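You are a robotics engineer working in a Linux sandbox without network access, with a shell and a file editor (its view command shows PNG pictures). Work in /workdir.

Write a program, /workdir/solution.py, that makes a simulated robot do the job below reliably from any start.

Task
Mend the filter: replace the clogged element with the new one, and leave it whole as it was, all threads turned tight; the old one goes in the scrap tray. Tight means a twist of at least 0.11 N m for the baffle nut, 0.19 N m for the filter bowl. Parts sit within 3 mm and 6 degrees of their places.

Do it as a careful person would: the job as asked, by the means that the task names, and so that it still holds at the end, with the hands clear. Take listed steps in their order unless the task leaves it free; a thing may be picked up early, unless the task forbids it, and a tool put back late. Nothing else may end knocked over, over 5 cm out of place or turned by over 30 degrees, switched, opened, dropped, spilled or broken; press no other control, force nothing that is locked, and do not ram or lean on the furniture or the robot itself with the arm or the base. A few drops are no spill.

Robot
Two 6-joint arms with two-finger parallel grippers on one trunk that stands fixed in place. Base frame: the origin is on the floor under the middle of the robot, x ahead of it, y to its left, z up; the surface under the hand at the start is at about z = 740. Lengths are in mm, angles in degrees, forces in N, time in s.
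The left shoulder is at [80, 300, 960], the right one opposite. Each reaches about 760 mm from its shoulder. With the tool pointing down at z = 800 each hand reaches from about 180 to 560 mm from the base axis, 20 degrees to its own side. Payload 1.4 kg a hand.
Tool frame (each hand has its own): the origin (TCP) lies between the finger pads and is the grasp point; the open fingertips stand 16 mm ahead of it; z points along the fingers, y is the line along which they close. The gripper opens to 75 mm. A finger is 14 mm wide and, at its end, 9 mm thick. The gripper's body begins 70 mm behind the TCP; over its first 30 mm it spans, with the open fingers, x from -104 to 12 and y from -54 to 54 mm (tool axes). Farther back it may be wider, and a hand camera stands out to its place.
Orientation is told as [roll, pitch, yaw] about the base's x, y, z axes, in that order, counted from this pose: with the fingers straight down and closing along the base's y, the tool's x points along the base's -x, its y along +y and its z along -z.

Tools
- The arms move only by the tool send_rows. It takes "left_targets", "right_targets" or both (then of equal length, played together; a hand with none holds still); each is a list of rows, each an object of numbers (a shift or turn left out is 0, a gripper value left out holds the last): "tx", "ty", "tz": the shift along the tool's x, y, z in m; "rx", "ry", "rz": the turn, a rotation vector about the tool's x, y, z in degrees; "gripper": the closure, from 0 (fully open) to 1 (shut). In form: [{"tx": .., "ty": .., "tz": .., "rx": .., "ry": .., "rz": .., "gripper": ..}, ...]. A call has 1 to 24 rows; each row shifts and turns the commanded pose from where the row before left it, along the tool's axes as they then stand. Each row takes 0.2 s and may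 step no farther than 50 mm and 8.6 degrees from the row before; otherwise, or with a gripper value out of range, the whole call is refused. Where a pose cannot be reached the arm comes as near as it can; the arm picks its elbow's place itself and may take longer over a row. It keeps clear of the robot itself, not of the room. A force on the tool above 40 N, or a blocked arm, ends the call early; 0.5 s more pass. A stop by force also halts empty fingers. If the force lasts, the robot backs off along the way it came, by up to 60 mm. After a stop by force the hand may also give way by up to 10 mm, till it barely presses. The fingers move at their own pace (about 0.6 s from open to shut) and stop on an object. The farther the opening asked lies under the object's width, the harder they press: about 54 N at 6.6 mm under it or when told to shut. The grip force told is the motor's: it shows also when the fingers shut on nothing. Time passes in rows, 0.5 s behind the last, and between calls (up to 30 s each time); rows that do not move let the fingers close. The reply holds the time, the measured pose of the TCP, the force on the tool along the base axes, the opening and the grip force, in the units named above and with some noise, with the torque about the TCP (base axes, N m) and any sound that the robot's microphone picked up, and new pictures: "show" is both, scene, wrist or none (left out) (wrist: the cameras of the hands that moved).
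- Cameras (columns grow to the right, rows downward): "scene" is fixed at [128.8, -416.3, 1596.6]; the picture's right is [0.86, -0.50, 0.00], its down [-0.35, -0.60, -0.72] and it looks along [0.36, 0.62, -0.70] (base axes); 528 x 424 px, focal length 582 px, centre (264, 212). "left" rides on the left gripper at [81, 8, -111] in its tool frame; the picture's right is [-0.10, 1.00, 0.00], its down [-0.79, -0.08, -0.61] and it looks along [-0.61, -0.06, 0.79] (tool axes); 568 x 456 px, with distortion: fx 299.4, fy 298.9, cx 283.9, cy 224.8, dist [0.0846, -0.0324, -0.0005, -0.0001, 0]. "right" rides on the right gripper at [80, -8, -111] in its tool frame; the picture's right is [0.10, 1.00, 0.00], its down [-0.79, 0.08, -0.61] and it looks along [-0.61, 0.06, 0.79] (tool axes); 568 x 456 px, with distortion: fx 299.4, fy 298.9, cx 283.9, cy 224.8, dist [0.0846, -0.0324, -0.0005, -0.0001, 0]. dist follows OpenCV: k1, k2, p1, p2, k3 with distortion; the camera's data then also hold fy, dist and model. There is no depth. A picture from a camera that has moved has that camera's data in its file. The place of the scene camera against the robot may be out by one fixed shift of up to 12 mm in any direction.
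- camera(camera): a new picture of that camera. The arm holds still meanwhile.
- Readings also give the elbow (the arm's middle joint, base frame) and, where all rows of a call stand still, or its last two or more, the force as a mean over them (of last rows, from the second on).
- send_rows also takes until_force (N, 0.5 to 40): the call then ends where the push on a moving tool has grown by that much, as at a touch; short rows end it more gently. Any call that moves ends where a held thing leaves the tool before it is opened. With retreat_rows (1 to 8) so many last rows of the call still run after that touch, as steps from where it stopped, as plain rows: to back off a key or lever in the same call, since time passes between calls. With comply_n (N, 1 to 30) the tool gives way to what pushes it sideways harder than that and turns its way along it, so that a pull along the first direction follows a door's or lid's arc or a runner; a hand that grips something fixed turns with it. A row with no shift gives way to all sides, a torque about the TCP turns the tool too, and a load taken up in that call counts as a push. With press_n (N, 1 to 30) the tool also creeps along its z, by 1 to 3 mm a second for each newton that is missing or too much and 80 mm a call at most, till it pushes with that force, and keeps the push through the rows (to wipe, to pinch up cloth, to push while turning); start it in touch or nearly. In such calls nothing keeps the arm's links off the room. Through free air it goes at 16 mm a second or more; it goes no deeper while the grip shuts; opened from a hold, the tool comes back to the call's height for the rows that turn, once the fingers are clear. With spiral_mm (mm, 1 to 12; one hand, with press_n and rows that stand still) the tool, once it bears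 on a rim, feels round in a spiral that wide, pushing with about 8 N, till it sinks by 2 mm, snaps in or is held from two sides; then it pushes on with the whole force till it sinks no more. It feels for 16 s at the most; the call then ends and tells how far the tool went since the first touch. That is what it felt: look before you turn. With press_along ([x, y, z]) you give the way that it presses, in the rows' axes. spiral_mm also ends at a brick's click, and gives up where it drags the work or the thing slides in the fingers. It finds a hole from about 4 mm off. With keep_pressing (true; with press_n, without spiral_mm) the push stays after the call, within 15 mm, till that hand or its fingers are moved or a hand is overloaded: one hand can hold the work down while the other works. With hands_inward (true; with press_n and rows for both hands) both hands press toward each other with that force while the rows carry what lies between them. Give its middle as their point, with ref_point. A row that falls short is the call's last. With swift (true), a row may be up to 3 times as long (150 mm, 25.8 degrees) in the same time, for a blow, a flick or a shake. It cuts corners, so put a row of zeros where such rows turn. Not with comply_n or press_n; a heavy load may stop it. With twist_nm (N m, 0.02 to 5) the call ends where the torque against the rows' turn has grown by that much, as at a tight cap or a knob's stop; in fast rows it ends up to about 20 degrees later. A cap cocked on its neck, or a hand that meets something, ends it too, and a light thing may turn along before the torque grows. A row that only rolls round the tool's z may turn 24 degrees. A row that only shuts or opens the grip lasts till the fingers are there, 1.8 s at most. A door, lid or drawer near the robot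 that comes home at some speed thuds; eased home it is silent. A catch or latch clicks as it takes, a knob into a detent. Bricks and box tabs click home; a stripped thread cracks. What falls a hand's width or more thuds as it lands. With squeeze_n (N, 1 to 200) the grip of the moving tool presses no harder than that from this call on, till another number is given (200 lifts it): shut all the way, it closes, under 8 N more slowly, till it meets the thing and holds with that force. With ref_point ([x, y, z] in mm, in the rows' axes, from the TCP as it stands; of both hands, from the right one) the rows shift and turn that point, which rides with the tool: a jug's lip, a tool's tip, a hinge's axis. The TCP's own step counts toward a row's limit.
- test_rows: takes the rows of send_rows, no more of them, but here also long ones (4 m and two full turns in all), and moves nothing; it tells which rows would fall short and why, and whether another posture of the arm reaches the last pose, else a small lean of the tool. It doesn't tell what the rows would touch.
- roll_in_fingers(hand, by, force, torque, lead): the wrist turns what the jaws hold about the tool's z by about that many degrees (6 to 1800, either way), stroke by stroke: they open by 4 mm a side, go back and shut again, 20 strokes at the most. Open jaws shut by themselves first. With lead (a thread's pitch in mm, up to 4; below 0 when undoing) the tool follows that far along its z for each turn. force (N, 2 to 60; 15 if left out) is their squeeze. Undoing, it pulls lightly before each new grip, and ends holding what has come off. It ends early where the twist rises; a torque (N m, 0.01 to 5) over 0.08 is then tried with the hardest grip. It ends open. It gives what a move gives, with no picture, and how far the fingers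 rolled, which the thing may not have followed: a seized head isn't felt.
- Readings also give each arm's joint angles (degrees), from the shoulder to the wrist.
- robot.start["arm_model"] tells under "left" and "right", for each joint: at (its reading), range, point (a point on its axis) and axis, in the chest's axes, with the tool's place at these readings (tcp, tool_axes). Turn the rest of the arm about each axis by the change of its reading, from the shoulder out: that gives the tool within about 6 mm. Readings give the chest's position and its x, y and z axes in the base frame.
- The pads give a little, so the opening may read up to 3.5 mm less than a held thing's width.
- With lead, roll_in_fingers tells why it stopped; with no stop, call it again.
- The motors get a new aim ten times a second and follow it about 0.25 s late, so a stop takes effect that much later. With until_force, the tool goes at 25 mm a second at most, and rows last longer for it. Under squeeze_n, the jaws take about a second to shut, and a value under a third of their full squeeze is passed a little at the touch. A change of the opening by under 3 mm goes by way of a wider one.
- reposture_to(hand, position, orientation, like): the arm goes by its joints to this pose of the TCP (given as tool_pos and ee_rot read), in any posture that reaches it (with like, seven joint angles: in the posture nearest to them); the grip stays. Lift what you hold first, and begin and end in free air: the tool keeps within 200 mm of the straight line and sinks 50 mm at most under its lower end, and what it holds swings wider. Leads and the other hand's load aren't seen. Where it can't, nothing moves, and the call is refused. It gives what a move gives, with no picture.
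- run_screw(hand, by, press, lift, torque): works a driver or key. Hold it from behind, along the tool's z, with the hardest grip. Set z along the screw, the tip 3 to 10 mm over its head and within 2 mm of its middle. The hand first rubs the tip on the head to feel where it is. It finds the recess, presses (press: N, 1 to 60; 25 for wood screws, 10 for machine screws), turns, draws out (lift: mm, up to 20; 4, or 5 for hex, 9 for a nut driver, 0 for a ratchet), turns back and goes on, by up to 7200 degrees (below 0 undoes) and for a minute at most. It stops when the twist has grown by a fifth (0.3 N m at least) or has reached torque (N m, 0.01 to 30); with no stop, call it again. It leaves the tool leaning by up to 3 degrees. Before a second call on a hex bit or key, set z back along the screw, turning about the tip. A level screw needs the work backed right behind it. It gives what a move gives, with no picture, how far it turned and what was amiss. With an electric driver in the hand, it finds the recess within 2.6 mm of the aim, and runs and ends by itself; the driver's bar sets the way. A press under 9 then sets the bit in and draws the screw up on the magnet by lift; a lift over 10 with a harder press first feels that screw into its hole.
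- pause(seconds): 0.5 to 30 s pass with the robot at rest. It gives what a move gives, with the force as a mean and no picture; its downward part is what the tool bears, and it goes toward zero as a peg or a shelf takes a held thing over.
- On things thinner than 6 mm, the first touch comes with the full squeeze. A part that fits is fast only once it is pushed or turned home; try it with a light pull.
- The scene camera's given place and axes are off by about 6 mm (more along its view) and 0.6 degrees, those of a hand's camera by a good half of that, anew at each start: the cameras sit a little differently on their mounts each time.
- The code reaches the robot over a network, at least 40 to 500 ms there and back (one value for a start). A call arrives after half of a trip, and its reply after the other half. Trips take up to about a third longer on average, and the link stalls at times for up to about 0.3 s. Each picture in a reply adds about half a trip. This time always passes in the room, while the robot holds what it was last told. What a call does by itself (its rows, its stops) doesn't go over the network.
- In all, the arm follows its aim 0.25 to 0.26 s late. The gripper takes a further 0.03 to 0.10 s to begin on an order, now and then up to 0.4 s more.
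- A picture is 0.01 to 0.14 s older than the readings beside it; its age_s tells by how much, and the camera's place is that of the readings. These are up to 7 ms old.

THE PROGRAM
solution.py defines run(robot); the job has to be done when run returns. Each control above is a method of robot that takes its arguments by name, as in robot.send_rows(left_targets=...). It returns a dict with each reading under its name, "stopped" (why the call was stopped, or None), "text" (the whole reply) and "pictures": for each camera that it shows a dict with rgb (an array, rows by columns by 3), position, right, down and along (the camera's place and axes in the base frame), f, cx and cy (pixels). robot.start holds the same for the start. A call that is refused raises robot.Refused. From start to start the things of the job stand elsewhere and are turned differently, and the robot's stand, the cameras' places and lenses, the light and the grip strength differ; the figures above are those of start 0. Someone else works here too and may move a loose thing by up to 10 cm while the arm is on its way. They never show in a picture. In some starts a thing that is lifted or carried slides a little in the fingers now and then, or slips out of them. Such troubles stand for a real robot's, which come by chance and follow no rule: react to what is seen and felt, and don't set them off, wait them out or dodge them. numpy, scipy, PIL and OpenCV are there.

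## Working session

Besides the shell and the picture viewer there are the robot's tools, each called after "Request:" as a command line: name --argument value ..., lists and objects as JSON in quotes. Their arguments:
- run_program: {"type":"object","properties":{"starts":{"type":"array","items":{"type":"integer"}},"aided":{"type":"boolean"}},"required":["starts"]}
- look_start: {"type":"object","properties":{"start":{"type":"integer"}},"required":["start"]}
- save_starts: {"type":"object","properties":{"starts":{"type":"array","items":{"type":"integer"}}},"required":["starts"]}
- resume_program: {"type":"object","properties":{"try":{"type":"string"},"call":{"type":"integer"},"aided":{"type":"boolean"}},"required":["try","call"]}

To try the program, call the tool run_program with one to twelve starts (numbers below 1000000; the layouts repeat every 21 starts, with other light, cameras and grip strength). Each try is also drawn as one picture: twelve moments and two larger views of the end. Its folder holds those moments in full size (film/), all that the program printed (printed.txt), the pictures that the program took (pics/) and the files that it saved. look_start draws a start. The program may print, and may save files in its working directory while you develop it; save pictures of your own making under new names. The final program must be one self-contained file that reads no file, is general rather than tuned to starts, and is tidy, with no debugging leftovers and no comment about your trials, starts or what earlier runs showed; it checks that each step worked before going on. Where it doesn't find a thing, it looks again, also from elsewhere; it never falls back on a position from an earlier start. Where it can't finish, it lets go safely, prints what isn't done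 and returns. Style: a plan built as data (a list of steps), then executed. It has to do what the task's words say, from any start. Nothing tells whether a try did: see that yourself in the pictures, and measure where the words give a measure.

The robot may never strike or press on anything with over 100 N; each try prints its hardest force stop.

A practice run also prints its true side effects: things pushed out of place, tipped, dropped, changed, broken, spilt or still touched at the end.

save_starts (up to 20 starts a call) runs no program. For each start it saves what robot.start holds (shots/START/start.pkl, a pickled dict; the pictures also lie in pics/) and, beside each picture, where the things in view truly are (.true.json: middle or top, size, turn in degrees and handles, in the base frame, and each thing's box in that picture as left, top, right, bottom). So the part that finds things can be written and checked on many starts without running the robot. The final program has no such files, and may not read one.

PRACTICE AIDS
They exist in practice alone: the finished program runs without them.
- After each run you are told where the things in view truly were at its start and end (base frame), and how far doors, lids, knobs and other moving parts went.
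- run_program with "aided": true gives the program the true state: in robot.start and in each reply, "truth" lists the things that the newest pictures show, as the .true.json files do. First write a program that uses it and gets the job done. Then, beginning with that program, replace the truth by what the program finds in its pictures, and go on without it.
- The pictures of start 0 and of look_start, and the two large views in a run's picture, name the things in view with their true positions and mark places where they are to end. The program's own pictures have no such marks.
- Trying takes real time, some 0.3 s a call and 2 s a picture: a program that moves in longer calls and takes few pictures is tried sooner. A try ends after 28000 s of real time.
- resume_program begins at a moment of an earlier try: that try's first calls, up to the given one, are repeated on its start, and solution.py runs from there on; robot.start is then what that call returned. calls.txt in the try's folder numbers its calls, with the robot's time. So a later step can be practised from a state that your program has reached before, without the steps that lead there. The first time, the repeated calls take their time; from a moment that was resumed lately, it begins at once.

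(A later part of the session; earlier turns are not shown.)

View /workdir/dev/z.png

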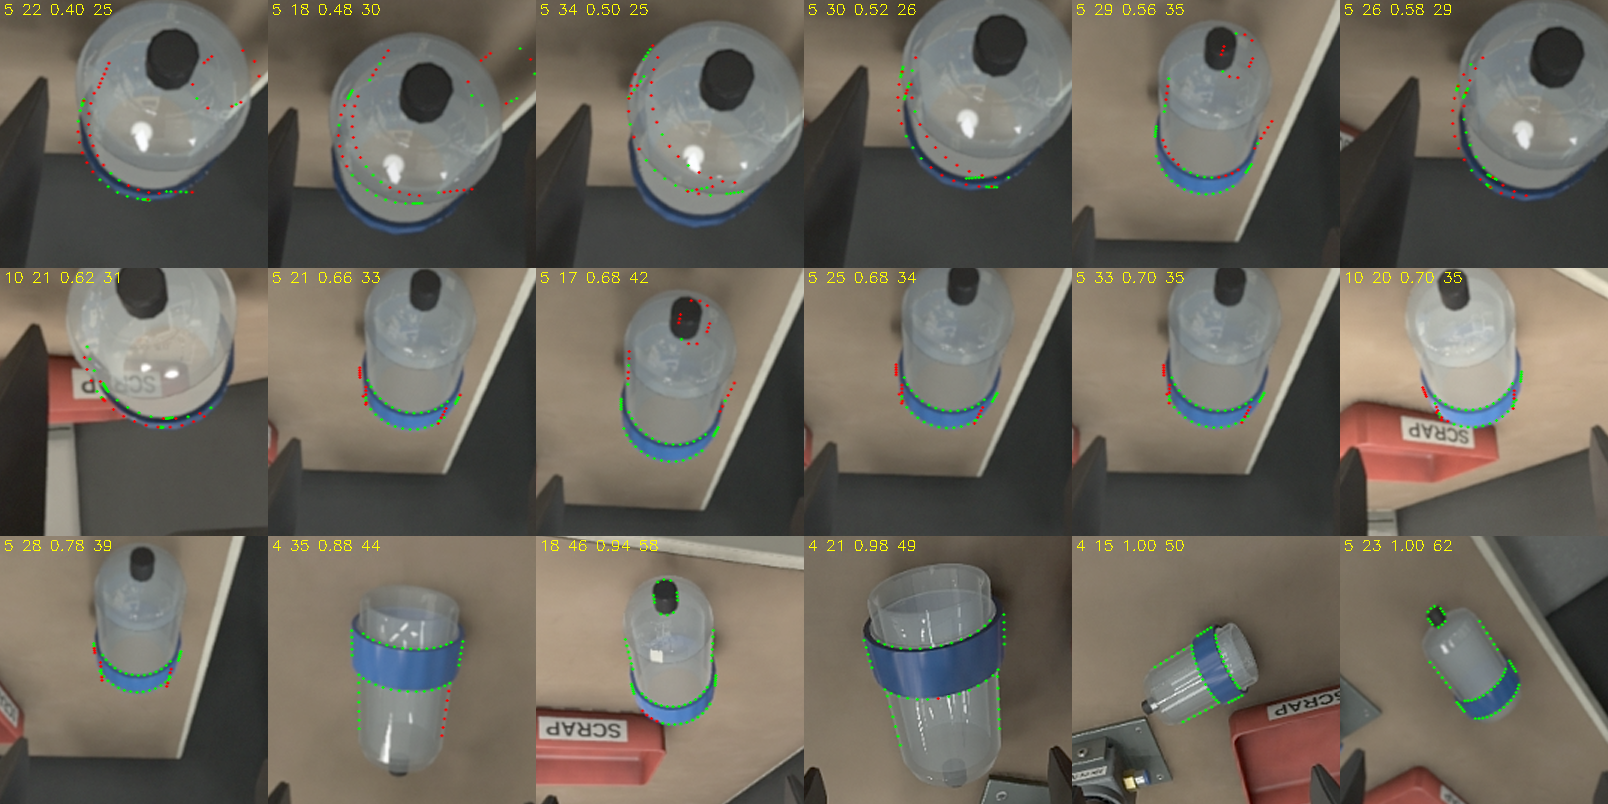

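```bash
cd /workdir && ls && ls dev parts && wc -l parts/*.py && cat dev/mk.sh dev/mkdrop.sh dev/whole.py
```

```text
__pycache__
dev
parts
pics
runs
shots
solution.py
start0
dev:
ba.py
bowl.py
bundle.py
common.py
crop.py
drop.py
e1.py
e10.py
e11.py
e12.py
e13.py
e14.py
e2.py
e3.py
e4.py
e5.py
e6.py
e7.py
e8.py
e9.py
ed.py
eng.py
fil.py
fing.py
fr.py
fr2.py
ft.py
kin.py
lay.py
lg.sh
lib.py
ly.py
m.py
m0.png
m1.png
mk.sh
mkdrop.sh
mont.py
o1.py
o2.py
o3.py
o4.py
parts_028
parts_029
parts_old
reg.py
res.sh
setup.py
sh.py
slides.py
steps.py
summ.py
t.py
t2.py
tl.py
tone.py
tone2.py
tr.py
tri.py
whole.py
xlib.py
y.png
z.png

parts:
dbg.py
p1_vision.py
p2_arm.py
p3_models.py
p4_bench.py
p5_job.py
p6_plan.py
  124 parts/dbg.py
  344 parts/p1_vision.py
  344 parts/p2_arm.py
  155 parts/p3_models.py
  172 parts/p4_bench.py
  567 parts/p5_job.py
   49 parts/p6_plan.py
 1755 total
cd /workdir; cat parts/p[1-6]*.py parts/dbg.py "$@" > solution.py; python3 -m py_compile solution.py
cd /workdir; cat parts/p[1-6]*.py parts/dbg.py > solution.py; printf '\n\nreal_run = run\n' >> solution.py; cat dev/drop.py >> solution.py; python3 -m py_compile solution.py


real_run = run


def run(robot):
    try:
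        real_run(Spy(robot))
    finally:
        dump()
```

```bash
cd /workdir && cat parts/p1_vision.py
```

```text
from contextlib import suppress
from dataclasses import dataclass, replace
from functools import cached_property
from itertools import product
from typing import Callable

import cv2
import numpy as np
from numpy.linalg import inv, norm
from scipy.spatial.transform import Rotation

TABLE = 740.0
REACH = 740.0  # no hand gets farther ahead
UP = np.array([0.0, 0.0, 1.0])
DOWN_TOOL = np.diag([-1.0, 1.0, -1.0])
LIGHT, RED, BLUE = np.eye(3)
WARM = RED - 0.5 * BLUE
ANY = np.zeros(3)


# ------------------------------------------------------------------ poses

def turn(vector):
    """Rotation matrix of a rotation vector in degrees."""
    return cv2.Rodrigues(np.radians(np.asarray(vector, float)))[0]


def turn_of(rotation):
    return np.degrees(Rotation.from_matrix(rotation).as_rotvec())


def frame(position=(0, 0, 0), rotation=np.eye(3)):
    pose = np.eye(4)
    pose[:3, :3], pose[:3, 3] = rotation, position
    return pose


def apply(pose, points):
    return np.asarray(points, float) @ pose[:3, :3].T + pose[:3, 3]


def shifted(pose, twist):
    """The pose moved by twist[:3] and turned on the spot by twist[3:], in the outer axes."""
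    twist = np.r_[twist, np.zeros(6 - len(twist))]
    return frame(pose[:3, 3] + twist[:3], turn(twist[3:]) @ pose[:3, :3])


def gap(start, goal):
    """The twist that takes one pose to another."""
    return np.r_[goal[:3, 3] - start[:3, 3], turn_of(goal[:3, :3] @ start[:3, :3].T)]


def heading(vector):
    return np.degrees(np.arctan2(vector[1], vector[0]))


def level(angle):
    return np.array([np.cos(np.radians(angle)), np.sin(np.radians(angle)), 0.0])


def wrapped(angle):
    return (angle + 180) % 360 - 180


def apart(one, other):
    """Level distance between points."""
    return norm((one - other)[..., :2], axis=-1)


def is_upright(pose):
    return pose[2, 2] > 0.7


def tool_at(point, yaw, tilt):
    """Tool pose whose fingers lean from straight down by tilt toward the heading yaw."""
    return frame(point, turn([0, 0, yaw]) @ turn([0, -tilt, 0]) @ DOWN_TOOL)


def yaw_of(tool):
    return heading(-tool[:3, 0])


def tilt_of(tool):
    return np.degrees(np.arctan2(-tool[2, 0], -tool[2, 2]))


# ------------------------------------------------------------------ edges and pictures
# An edge sample has four rows: point, tangent, outward direction, and the mix of the
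# channels LIGHT, RED and BLUE that rises outward (ANY: a change of any kind will do).

def rise(change, mix):
    """How much a change of the channels looks like the edge that the mix describes."""
    return np.where(mix.any(-1), (change * mix).sum(-1), norm(change * [1, 2, 1.5], axis=-1) - 1.5)


def line(start, end, outward, mix, count):
    start, end = np.array(start, float), np.array(end, float)
    edges = np.zeros((count, 4, 3))
    edges[:, 0] = start + np.outer((np.arange(count) + 0.5) / count, end - start)
    edges[:, 1], edges[:, 2], edges[:, 3] = (end - start) / norm(end - start), outward, mix
    return edges


def arc(radius, z, middle, half, outward, mix, count):
    """Part of a circle round the z axis; outward is given as (radial, axial)."""
    radial = np.array([level(middle + half * (2 * (i + 0.5) / count - 1)) for i in range(count)])
    edges = np.zeros((count, 4, 3))
    edges[:, 0], edges[:, 1] = radius * radial + z * UP, np.cross(UP, radial)
    edges[:, 2], edges[:, 3] = outward[0] * radial + outward[1] * UP, mix
    return edges


def flanks(eye, radius, low, high, mix, count):
    """The two straight outlines of a cylinder round the z axis."""
    half = np.degrees(np.arccos(min(radius / max(norm(eye[:2]), 1e-6), 0.99)))
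    sides = [level(heading(eye) + sign * half) for sign in (-1, 1)]
    return np.concatenate([line(radius * u + low * UP, radius * u + high * UP, u, mix, count) for u in sides])


def drum(radius, low, high):
    return np.array([radius * level(a) + z * UP for a in range(0, 360, 20) for z in (low, high)])


def block(half_x, half_y, low, high):
    return np.array([(i * half_x, j * half_y, z) for i in (-1, 1) for j in (-1, 1) for z in (low, high)], float)


def carried(pose, edges):
    edges = edges.copy()
    edges[:, :3] = edges[:, :3] @ pose[:3, :3].T
    edges[:, 0] += pose[:3, 3]
    return edges


def placed(outline, pose):
    """The outline of a thing that is set at this pose."""
    return lambda eye: [(carried(pose, edges), []) for edges, _ in outline(apply(inv(pose), eye))]


class Shot:
    """One picture: its lens, its pose, and the part of it that the hand hides."""

    def __init__(self, picture):
        self.rgb = np.asarray(picture["rgb"])
        r, g, b = np.moveaxis(self.rgb.astype(np.float32), 2, 0)
        self.channels = cv2.GaussianBlur(np.dstack([(r + g + b) / 3, r - g, b - (r + g) / 2]), (0, 0), 0.6)
        self.focal = np.array([picture["f"], picture.get("fy", picture["f"])])
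        self.centre = np.array([picture["cx"], picture["cy"]])
        self.dist = np.array(picture.get("dist", np.zeros(5)), float)
        self.size = np.array(self.rgb.shape[1::-1])
        u, _, vt = np.linalg.svd(np.array([picture["right"], picture["down"], picture["along"]]).T)
        self.pose = frame(picture["position"], u @ vt)
        self.hidden = np.zeros(self.rgb.shape[:2], np.uint8)

    def project(self, points):
        """Pixels of points given in the camera's frame."""
        xy = points[..., :2] / np.maximum(points[..., 2:], 1)
        r2 = np.minimum((xy ** 2).sum(-1, keepdims=True), 2.5)
        k1, k2, skew = self.dist[0], self.dist[1], self.dist[[3, 2]]
        xy = xy * (1 + k1 * r2 + k2 * r2 ** 2 + 2 * (xy @ skew)[..., None]) + r2 * skew
        return xy * self.focal + self.centre

    def sample(self, pixels):
        pixels = pixels.astype(np.float32)
        return cv2.remap(self.channels, pixels[..., 0], pixels[..., 1], cv2.INTER_LINEAR,
                         borderMode=cv2.BORDER_REPLICATE)

    def cover(self, solids, grow=2):
        """Mask of convex solids given in the camera's frame."""
        mask = np.zeros(self.rgb.shape[:2], np.uint8)
        for solid in solids:
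            hull = cv2.convexHull(np.round(self.project(solid)).clip(-3000, 3000).astype(np.int32))
            cv2.fillConvexPoly(mask, hull, 1)
            if grow:
                cv2.polylines(mask, [hull], True, 1, 2 * grow)
        return mask

    def shows(self, points, mask):
        pixels = np.round(self.project(points)).astype(int)
        inside = ((pixels >= 3) & (pixels < self.size - 3)).all(-1) & (points[..., 2] > 20)
        pixels = pixels.clip(0, self.size - 1)
        return inside & (mask[pixels[..., 1], pixels[..., 0]] == 0)

    def visible(self, view, layers):
        """Of layers [(edges, solids in front of them)], the samples that can be seen."""
        return np.concatenate([
            edges[self.shows(apply(view, edges[:, 0]), self.hidden | self.cover([apply(view, s) for s in solids]))]
            for edges, solids in layers])

    @cached_property
    def surfaces(self):
        """Masks of the brown table, of white paper and of the red tray."""
        light, red, blue = np.moveaxis(cv2.GaussianBlur(self.channels, (0, 0), 1.2), 2, 0)
        red, blue = red / (light + 1), blue / (light + 1)
        brownish = (red > 0.03) & (red < 0.4) & (blue < -0.17) & (blue > -0.55) & (light > 40) & (self.hidden == 0)
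        if brownish.sum() < 1000:
            return dict(table=brownish, paper=brownish & False, tray=red > 0.55)
        bright, warm = np.median(light[brownish]), red - np.median(red[brownish])
        cool = blue - np.median(blue[brownish])
        return dict(table=(np.hypot(warm, cool) < 0.075) & (light > 0.3 * bright),
                    paper=(np.hypot(warm + 0.15, cool - 0.2) < 0.1) & (light > bright), tray=red > 0.55)

    def marks(self, points, mask):
        """Which points of the room lie in the mask, and which can be seen at all."""
        points = apply(inv(self.pose), points)
        return self.shows(points, self.hidden | ~mask), self.shows(points, self.hidden)

    def bare_round(self, spots, radius):
        """Whether bare table or tray shows round the near side of the spots."""
        toward = (self.pose[:3, 3] - spots) * [1, 1, 0]
        toward /= norm(toward, axis=-1, keepdims=True)
        ring = np.array([spots + radius * toward @ turn(angle * UP) for angle in range(-90, 91, 15)])
        bare, seen = self.marks(ring, self.surfaces["table"] | self.surfaces["tray"])
        return bare.sum(0) >= 0.5 * seen.sum(0)

    def hide(self, solids):
        """Leaves out of account what these solids of the room cover."""
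        self.hidden |= self.cover([apply(inv(self.pose), solid) for solid in solids])

    def normals(self, edges):
        pixels = self.project(edges[:, 0])
        tangent = self.project(edges[:, 0] + 0.2 * edges[:, 1]) - pixels
        outward = self.project(edges[:, 0] + 0.2 * edges[:, 2]) - pixels
        normal = tangent[:, ::-1] * [1, -1] / (norm(tangent, axis=1, keepdims=True) + 1e-9)
        return pixels, normal * np.where((normal * outward).sum(1) < 0, -1, 1)[:, None]

    def steps(self, pixels, normal, mix, span):
        """Offset and height of the best step in the picture along each normal."""
        offsets = np.arange(-span - 1, span + 1.01, 0.5)
        ray = pixels[:, None] + normal[:, None] * offsets[:, None]
        along = (normal[:, ::-1] * [1, -1])[:, None]
        colours = sum(self.sample(ray + k * along) for k in (-1, 0, 1)) / 3
        shade = np.clip(colours[..., 0].mean(1, keepdims=True) / 120, 0.5, 1)
        slope = rise(colours[:, 2:] - colours[:, :-2], mix[:, None]) / shade
        before, here, after = slope[:, :-2], slope[:, 1:-1], slope[:, 2:]
        offsets = offsets[2:-2]
        merit = np.where((here >= before) & (here > after), here, 0) * np.exp(-0.5 * (offsets / span) ** 2)
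        best = np.arange(len(merit)), merit.argmax(1)
        a, b, c = before[best], here[best], after[best]
        found = merit.max(1) > 0
        fine = np.where(found, 0.25 * (a - c) / np.minimum(a - 2 * b + c, -1e-6), 0)
        return offsets[best[1]] + fine, np.where(found, b, 0)


class Fit:
    """The pose of an edge model in a picture.

    outline(eye) gives the model's layers as seen from eye; view(x) gives its pose in the
    camera for the unknowns x, which are expected at zero with the given covariance.
    """

    def __init__(self, shot, outline, view, covariance, reach=0, tries=3):
        self.shot, self.outline, self.view = shot, outline, view
        self.prior = inv(covariance)
        self.x, self.information = np.zeros(len(covariance)), np.zeros_like(covariance)
        self.share, self.count, self.merit = 0.0, 0, -np.inf
        for x in self.guesses(reach, tries):
            self.refine(x)

    def linearise(self, x):
        view = self.view(x)
        edges = self.shot.visible(view, self.outline(inv(view)[:3, 3]))
        pixels, normal = self.shot.normals(carried(view, edges))
        moved = [self.shot.project(apply(self.view(x + 0.01 * step), edges[:, 0])) for step in np.eye(len(x))]
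        return edges, pixels, normal, (np.stack(moved, -1) - pixels[..., None]) / 0.01

    def guesses(self, reach, tries):
        """Starting values: zero, and the best shifts of the whole outline within reach pixels."""
        zero = np.zeros(len(self.x))
        edges, pixels, normal, motion = self.linearise(zero)
        if not reach or len(edges) < 8:
            return [zero]
        ticks = np.arange(-reach, reach + 0.1, 2.0)
        shifts = np.stack(np.meshgrid(ticks, ticks), -1).reshape(-1, 1, 2)
        contrast = self.shot.sample(pixels + shifts + 2 * normal) - self.shot.sample(pixels + shifts - 2 * normal)
        merit = rise(contrast, edges[:, 3]).clip(-15, 15).mean(1)
        motion = motion.reshape(-1, len(zero))
        guesses = [zero]
        for _ in range(tries):
            shift = shifts[merit.argmax(), 0]
            merit[norm(shifts[:, 0] - shift, axis=1) < 7] = -np.inf
            guesses.append(np.linalg.solve(motion.T @ motion / len(edges) + self.prior,
                                           motion.T @ np.tile(shift, len(edges)) / len(edges)))
        return guesses

    def refine(self, x):
        for span in (7, 5, 3.5, 2.5, 2, 2):
            edges, pixels, normal, motion = self.linearise(x)
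            if len(edges) < 8:
                return
            offset, height = self.shot.steps(pixels, normal, edges[:, 3], span)
            jacobian = np.einsum("ijk,ij->ik", motion, normal)
            step = np.zeros(len(x))
            for _ in range(3):
                miss = offset - jacobian @ step
                weight = np.clip((height - 1) / 3, 0, 1) / (1 + (3 * miss / span) ** 2) / 0.8 ** 2
                information = jacobian.T @ (jacobian * weight[:, None])
                step = np.linalg.solve(information + self.prior, jacobian.T @ (weight * offset) - self.prior @ x)
            x = x + step
        good = (np.abs(miss) < 0.9) & (height > 1.5)
        merit = (np.clip(height / 5, 0, 1) * np.exp(-miss ** 2)).mean() - 0.004 * x @ self.prior @ x
        if merit > self.merit:
            self.x, self.information, self.merit = x, information, merit
            self.share, self.count = good.mean(), good.sum()
            self.debug = pixels, pixels + normal * offset[:, None], good


def fit_near(shot, outline, pose, spread, reach=14):
    """Fits an outline to a thing expected at pose; spread is the expected error in the thing's own axes."""
    fit = Fit(shot, outline, lambda x: inv(shot.pose) @ pose @ frame(x[:3], turn(x[3:])), np.diag(spread) ** 2, reach)
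    fit.pose = shot.pose @ fit.view(fit.x)
    note_fit("near", fit)
    return fit


def likely_spots(shot, outline, count, room=None):
    """The places on the table where an outline, with its x axis away from the camera, best matches the picture.

    With room, only those count that have bare ground that far from them.
    """
    eye = shot.pose[:3, 3]
    pixels = np.stack(np.meshgrid(*[np.arange(0.0, size, 3) for size in shot.size]), -1).reshape(-1, 1, 2)
    flat = cv2.undistortPoints((pixels - shot.centre) / shot.focal, np.eye(3), shot.dist)[:, 0]
    rays = np.c_[flat, np.ones(len(flat))] @ shot.pose[:3, :3].T
    rays = rays[(rays[:, 2] < -0.3 * norm(rays, axis=1)) & (norm(rays[:, :2], axis=1) > 0.05)]
    spots = eye + rays * (TABLE - eye[2]) / rays[:, 2:]
    away = rays * [1, 1, 0] / norm(rays[:, :2], axis=1, keepdims=True)
    axes = np.stack([away, np.cross(UP, away), 0 * away + UP], 1)
    edges = np.concatenate([layer for layer, _ in outline(np.array([-200, 0, eye[2] - TABLE]))])[::2]
    wanted = shot.marks(spots + np.median(edges[:, 0], 0) @ axes, ~shot.surfaces["table"])[0] & (spots[:, 0] < REACH)
    if room:
        wanted &= shot.bare_round(spots, room)
    if not wanted.any():
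        return []
    spots, axes = spots[wanted], axes[wanted] @ shot.pose[:3, :3]
    points = apply(inv(shot.pose), spots)[:, None] + edges[:, 0] @ axes
    outward = edges[:, 2] @ axes * points[..., 2:] * 2 / shot.focal[0]
    contrast = shot.sample(shot.project(points + outward)) - shot.sample(shot.project(points - outward))
    merit = (rise(contrast, edges[:, 3]).clip(-10, 20) * shot.shows(points, shot.hidden)).mean(1)
    best = []
    while len(best) < count and merit.max() > 7:
        best.append(spots[merit.argmax()])
        merit[apart(spots, best[-1]) < 30] = 0
    return best
```

```bash
cd /workdir && cat parts/p2_arm.py
```

```text
# ------------------------------------------------------------------ the hand

CAMERA = np.array([81.0, 0.0, -118.0])
EASY_TILT = 12.0  # midway between the leans at which the body and the camera come down to the table


class Trouble(Exception):
    """A step did not work."""


def finger_outline(width):
    edges = []
    for s in (-1, 1):
        def at(x, thickness, z):
            return x, s * (width / 2 + thickness), z
        edges += [line(at(6.6, 3.23, 12.5), at(6.6, 7.35, -10.7), (0, s, 0), LIGHT, 10),
                  line(at(6.6, 8.27, -13.65), at(6.6, 19.97, -41.7), (0, s, 0), LIGHT, 12),
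                  line(at(-13.4, 0.84, 10.5), at(-23.5, 0.84, -3), (0, -s, 0), LIGHT, 6),
                  line(at(-23.5, 0.84, -3), at(-37.3, 0.84, -25), (0, -s, 0), LIGHT, 8),
                  line(at(6.6, 0.5, 15), at(6.6, 2, 15), UP, LIGHT, 3)]
    return [(np.concatenate(edges), [])]


def hand_solids(width):
    """Fingers and body as convex solids in the tool's frame."""
    tip = [(7, 0, 15), (7, 3, 15), (-8, 0, 16), (-8, 3, 16), (7, 8, -12), (7, 0, -12), (-29, 0, -12)]
    root = [(7, 0, -12), (7, 8, -12), (-29, 0, -12), (7, 25, -51), (7, 27, -60), (7, 0, -60), (-55, 0, -60),
            (-55, 27, -60)]
    fingers = [(np.array(part) + [0, width / 2, 0]) * [1, s, 1] for part in (tip, root) for s in (-1, 1)]
    return fingers + [block(56, 56, -100, -56) - [44, 0, 0]]


def hand_balls(width):
    """Balls (x, y, z, radius) round the fingers, the body and the camera."""
    half = width / 2
    fingers = [(x, s * (half + y), z, r) for x, y, z, r in ((0, 2, 10, 7), (-6, 3, -4, 12), (-12, 6, -25, 18),
                                                            (-22, 10, -48, 24)) for s in (-1, 1)]
    body = [(x, y, -80, 28) for x in (-80, -46, -14) for y in (-30, 30)] + [(-44, 0, -130, 50), (-44, 0, -190, 50)]
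    return np.array(fingers + body + [(30, 0, -125, 30), (*CAMERA, 35)], float)


def row(pose, twist):
    shift, rotation = twist.reshape(2, 3) @ pose[:3, :3]
    return dict(zip(("tx", "ty", "tz", "rx", "ry", "rz"), np.r_[shift / 1000, rotation].tolist()))


class Arm:
    """One arm: its kinematics, the error of its readings, and moves that allow for its friction."""

    STIFFNESS = np.radians([80.0, 80.0, 80.0, 10.0, 10.0, 10.0])  # N m per degree
    BAND = np.array([0.2, 1.25, 0.85, 0.65, 0.6, 0.5])
    FINE = np.array([0.04, 0.05, 0.06, 0.12, 0.12, 0.2])
    SCALE = np.array([1, 1, 1, 3.5, 3.5, 3.5])
    MARGIN, STRAIGHT = 7.0, 28.0
    TRIMMERS = [1, 3, 4]

    def __init__(self, robot, side):
        self.robot, self.side = robot, side
        start = robot.start
        model = start["arm_model"][side]
        real = self.real = norm(model["axis"], axis=1) > 0.5
        chest = frame(start["chest position"], np.array(start["chest axes"]).T)
        self.zero = np.array(model["at"])[real]
        self.limits = np.array(model["range"])[real] + [self.MARGIN, -self.MARGIN]
        self.pivots = apply(chest, np.array(model["point"])[real])
        self.axes = np.array(model["axis"])[real] @ chest[:3, :3].T
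        self.axes /= norm(self.axes, axis=1, keepdims=True)
        self.rest = self.aim = self.told(start)
        self.q = self.aim_q = self.zero
        self.load, self.grip, self.grip_seen = None, np.eye(4), True
        self.error = np.zeros(18)
        self.doubt = np.diag(np.r_[np.full(6, 0.5), 8, 8, 6, 2.5, 2.5, 2.5, 1.5, 1.5, 1.5, 1.5, 1.5, 1.5] ** 2)
        self.seen_q = self.zero
        self.mount = self.told_mount = inv(self.rest) @ Shot(start["pictures"][side]).pose
        self.mount_share = 0.7
        self.read(start)

    def told(self, reply):
        lean = Rotation.from_euler("xyz", reply[self.side + "_ee_rot"], degrees=True).as_matrix()
        return frame(reply[self.side + "_tool_pos"], lean @ DOWN_TOOL)

    def read(self, reply):
        self.reply = reply
        q = np.array(reply[self.side + "_joint angles"])[self.real]
        pose, jacobian = self.forward(q)
        self.q = q + self.step(jacobian, gap(pose, self.told(reply)), 16)
        self.width = reply[self.side + "_width"]

    def forward(self, q):
        """The tool's pose by the motors, and its twist per degree of each joint."""
        chain, axes, pivots = np.eye(4), [], []
        for axis, pivot, angle in zip(self.axes, self.pivots, q - self.zero):
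            axes.append(chain[:3, :3] @ axis)
            pivots.append(apply(chain, pivot))
            rotation = turn(axis * angle)
            chain = chain @ frame(pivot - rotation @ pivot, rotation)
        pose = chain @ self.rest
        return pose, np.c_[np.radians(np.cross(axes, pose[:3, 3] - np.array(pivots))), axes].T

    def error_basis(self, q):
        """The reading's error is made of joint offsets, a twist fixed in the room and one fixed in the tool."""
        pose, jacobian = self.forward(q)
        return pose, jacobian, np.c_[jacobian, np.eye(6), np.kron(np.eye(2), pose[:3, :3])]

    def true_forward(self, q):
        pose, jacobian, basis = self.error_basis(q)
        return shifted(pose, basis @ self.error), jacobian

    @property
    def pose(self):
        return self.true_forward(self.q)[0]

    def step(self, jacobian, miss, damping):
        jacobian = self.SCALE[:, None] * jacobian
        return np.linalg.solve(jacobian.T @ jacobian + damping * np.eye(6), jacobian.T @ (self.SCALE * miss))

    def joints(self, goal, q):
        """The joint angles near q that truly give the pose, or None."""
        for _ in range(30):
            pose, jacobian = self.true_forward(q)
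            miss = gap(pose, goal)
            if norm(self.SCALE * miss) < 0.02:
                return q if q[2] > self.STRAIGHT else None
            step = self.step(jacobian, miss, 0.01)
            q = (q + step * min(1, 25 / np.abs(step).max())).clip(*self.limits.T)
        return None

    def reaches(self, poses):
        q = self.zero
        for pose in poses:
            q = self.joints(pose, q)
            if q is None:
                return False
        return True

    def keeps_clear(self, poses):
        """Asks the robot whether the arm gets through the poses without meeting the robot itself."""
        aim, q, rows = self.aim, self.zero, []
        for pose in poses:
            q = self.joints(pose, q)
            if q is None:
                return False
            rows.append(row(aim, gap(aim, self.forward(q)[0])))
            aim = self.forward(q)[0]
        text = self.robot.test_rows(**{self.side + "_targets": rows})["text"]
        note_text(text)
        return "would meet" not in text

    def radial(self, point):
        return heading(point - self.pivots[0])

    @property
    def twist(self):
        """The torque about the upright that acts on the tool."""
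        return self.reply[self.side + "_ft_torque"][2]

    def call(self, rows, wait=0, **options):
        rows = rows + [{"tx": 0.0} for _ in range(wait)]
        for first in range(0, len(rows), 24):
            self.read(self.robot.send_rows(**{self.side + "_targets": rows[first:first + 24]}, **options))
            note(self, self.reply)
            if self.reply["stopped"]:
                raise Trouble(f"the {self.side} arm stopped: {self.reply['stopped']}")
            if "out of reach" in self.reply["text"]:
                raise Trouble(f"the {self.side} arm fell short")
            if self.load and self.width < self.load.width - 7:
                raise Trouble(f"the {self.load.name} slipped out of the fingers")

    def sync(self):
        """Makes the motors' aim known, by setting it to where the tool is."""
        self.aim, self.aim_q = self.told(self.reply), self.q
        self.read(self.robot.reposture_to(hand=self.side, position=self.reply[self.side + "_tool_pos"],
                                          orientation=self.reply[self.side + "_ee_rot"],
                                          like=self.reply[self.side + "_joint angles"]))
        note(self, self.reply)

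    def rows_to(self, q):
        """Rows that take the motors' aim to these joint angles."""
        twist = gap(self.aim, self.forward(q)[0])
        count = int(max(norm(twist[:3]) / 48, norm(twist[3:]) / 8.5)) + 1
        rows = []
        for _ in range(count):
            rows.append(row(self.aim, twist / count))
            self.aim = shifted(self.aim, twist / count)
        self.aim_q = q
        return rows

    def lean(self, q, force):
        """How far the aims must lie beyond q for the tool to push with this force."""
        return np.degrees(self.forward(q)[1][:3].T @ force) / 1000 / self.STIFFNESS

    def follow(self, poses, wait=2, push=0.0, jaws=None, squeeze=200):
        """Eases the joints and sets the jaws, then moves through the poses, pushing down with push newtons.

        Each joint's aim leads it by its friction.
        """
        path, skipped = [self.q], 0
        for pose in poses:
            q = self.joints(pose, path[-1])
            if q is None:
                skipped += 1
            else:
                path, skipped = path + list(np.linspace(path[-1], q, skipped + 2)[1:]), 0
        if skipped:
            raise Trouble(f"a pose is out of the {self.side} arm's reach")
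        rows = [] if jaws is None else self.rows_to(self.q) + [{"gripper": 1 - jaws / 75}]
        sense, run = np.zeros(6), np.zeros(6)
        for before, q in zip(path, path[1:]):
            step = q - before
            run = np.where(run * step > 0, run + step, step)
            sense = np.where(np.abs(run) > self.FINE, np.sign(run), 0.5 * sense)
            rows += self.rows_to(q + sense * self.BAND + self.lean(q, -push * UP))
        self.call(rows, wait, **({} if jaws is None else {"squeeze_n": squeeze}))

    def move(self, *goals, speed=25.0, **options):
        """Moves along straight lines from goal to goal; speed is the length of a row."""
        poses = [self.pose]
        for goal in goals:
            start, twist = poses[-1], gap(poses[-1], goal)
            count = int(max(norm(twist[:3]) / speed, norm(twist[3:]) / 7.3)) + 1
            poses += [shifted(start, twist * (i + 1) / count) for i in range(count)]
        self.follow(poses[1:], **options)

    def trim(self, point, goal, within=0.35, tries=5):
        """Brings a point of the tool to the goal by three joints, while friction holds the others."""
        breakaway = {sense: 0.85 * sense * self.BAND for sense in (-1, 1)}
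        for _ in range(tries):
            pose, jacobian = self.true_forward(self.q)
            here = apply(pose, point)
            lead = self.aim_q - self.q
            if norm((goal - here) * [1, 1, 0.4]) < within or np.abs(lead).max() > 2.5:
                break
            for sense in (-1, 1):
                breakaway[sense] = np.where(sense * lead > 0.5 * self.BAND, lead, breakaway[sense])
            motion = jacobian[:3] + np.cross(np.radians(jacobian[3:].T), here - pose[:3, 3]).T
            step = np.zeros(6)
            step[self.TRIMMERS] = np.linalg.solve(motion[:, self.TRIMMERS], goal - here)
            lead = np.where(step > 0, breakaway[1], breakaway[-1]) * (np.abs(step) > 0.5 * self.FINE)
            self.call(self.rows_to(self.q + step + lead), wait=1)

    def sink(self, depth):
        """Lowers the tool by the shoulder alone; what stops it early is pressed on softly."""
        step = depth / -self.forward(self.q)[1][2, 1]
        self.call(self.rows_to(self.q + np.eye(6)[1] * (self.BAND[1] + step / 2))
                  + self.rows_to(self.q + np.eye(6)[1] * (self.BAND[1] + step)), wait=2)

    def jaws(self, width, squeeze=200):
        self.follow([], wait=1, jaws=width, squeeze=squeeze)

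    # ---- what the fingers hold

    def take_up(self, part, pose):
        """Notes the pose of the part in the fingers; of two like ends, the one easier to raise counts as its top."""
        grip = inv(self.pose) @ pose
        if part.reversible and abs(tilt_of(inv(grip)) - EASY_TILT) > 90:
            grip = grip @ frame(part.height * UP, turn([0, 180, 0]))
        self.grip = grip @ frame(rotation=turn((heading(grip[1]) - 90) * UP))
        self.load, self.grip_seen = part, True

    def let_go(self, width):
        self.load = None
        self.jaws(width)

    @property
    def foot(self):
        return (self.pose @ self.grip)[:3, 3]

    @property
    def grips_well(self):
        """Whether the part lies in the fingers about as a good grasp leaves it."""
        tool = inv(self.grip)
        return self.grip_seen and 12 < tilt_of(tool) < 46 and norm(tool[:3, 3] - self.load.hold * UP) < 13

    def holding_at(self, foot, yaw, lean=0):
        """The tool's pose at which the held part stands on the spot, leaning up to so far to spare the wrist."""
        upright = tilt_of(inv(self.grip))
        lean = np.clip(upright - EASY_TILT, -lean, lean)
        rotation = tool_at(foot, yaw, upright - lean)[:3, :3]
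        on_edge = self.load.radius * abs(np.sin(np.radians(lean))) * UP
        return frame(foot + on_edge - rotation @ self.grip[:3, 3], rotation)

    def load_solids(self):
        return [apply(self.pose @ self.grip, self.load.solid)] if self.load else []

    def check_grip(self, shot, firm):
        """Finds how the part lies in the fingers: where it was, near there, or slid down and swung round."""
        def fits(poses, spread, reach):
            return [fit_near(shot, self.load.outline, pose, spread, reach) for pose in poses]

        held = self.pose @ self.grip
        slid = (self.pose @ frame(rotation=turn([0, swing, 0])) @ inv(self.pose) @ shifted(held, -slide * UP)
                for slide in np.arange(0, 0.45 * self.load.height, 10) for swing in range(-60, 61, 20))
        searches = [([held], [0.5, 0.3, 0.5, 0.3, 0.5, 0.01], 0)] * firm
        for search in searches + [([held], [4, 1, 4, 1, 4, 0.01], 20), (slid, [5, 1, 5, 1, 8, 0.01], 14)]:
            fit = max(fits(*search), key=lambda fit: fit.merit)
            self.grip_seen = fit.share > 0.6 and fit.count > 15
            if self.grip_seen:
                self.grip = inv(self.pose) @ fit.pose
                return

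    # ---- the hand's camera

    def look(self, firm=False):
        """Takes a picture and checks the grip in it; firm expects that the held part has not shifted."""
        shot = Shot(self.robot.camera(camera=self.side)["pictures"][self.side])
        shot.pose = self.pose @ self.mount
        shot.hidden = shot.cover([apply(inv(self.mount), s) for s in hand_solids(self.width)], 3)
        note_shot(self, shot)
        if self.load:
            self.check_grip(shot, firm)
        return shot

    def find_fingers(self, shot):
        """Sets the camera's place on the hand from where the fingers show, unless they have shown more clearly."""
        hidden, shot.hidden = shot.hidden, np.zeros_like(shot.hidden)
        mount = self.told_mount
        fit = Fit(shot, lambda eye: finger_outline(self.width), lambda x: inv(mount @ frame(x[:3], turn(x[3:]))),
                  np.diag([2.5, 2.5, 5, 0.3, 0.3, 0.3]) ** 2, reach=20)
        shot.hidden = hidden
        note_fit("fingers", fit)
        if fit.share > self.mount_share:
            self.mount, self.mount_share = inv(fit.view(fit.x)), fit.share
            shot.pose = self.pose @ self.mount

    def locate(self, shot, outline, place, reach=14):
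        """Corrects the arm's readings from a picture of a fixed thing that stands at place."""
        pose, _, basis = self.error_basis(self.q)
        guess = shifted(pose, basis @ self.error)
        drift = min(np.abs(self.q - self.seen_q).max() / 40, 1.0)
        doubt = self.doubt.copy()
        doubt[:12, :12] += np.diag([0.12] * 6 + [0.6, 0.6, 0.6, 0.12, 0.12, 0.12]) ** 2 * (1 + 4 * drift)
        covariance = basis @ doubt @ basis.T
        fit = Fit(shot, outline, lambda x: inv(shifted(guess, x) @ self.mount) @ place, covariance, reach)
        note_fit("locate", fit)
        if fit.share < (0.65 if fit.count >= 22 else 0.85) or fit.count < 10:
            return False
        gain = doubt @ basis.T @ inv(covariance)
        self.error = self.error + gain @ fit.x
        self.doubt = doubt - gain @ (covariance - inv(fit.prior + fit.information)) @ gain.T
        self.seen_q = self.q
        shot.pose = self.pose @ self.mount
        return True
```

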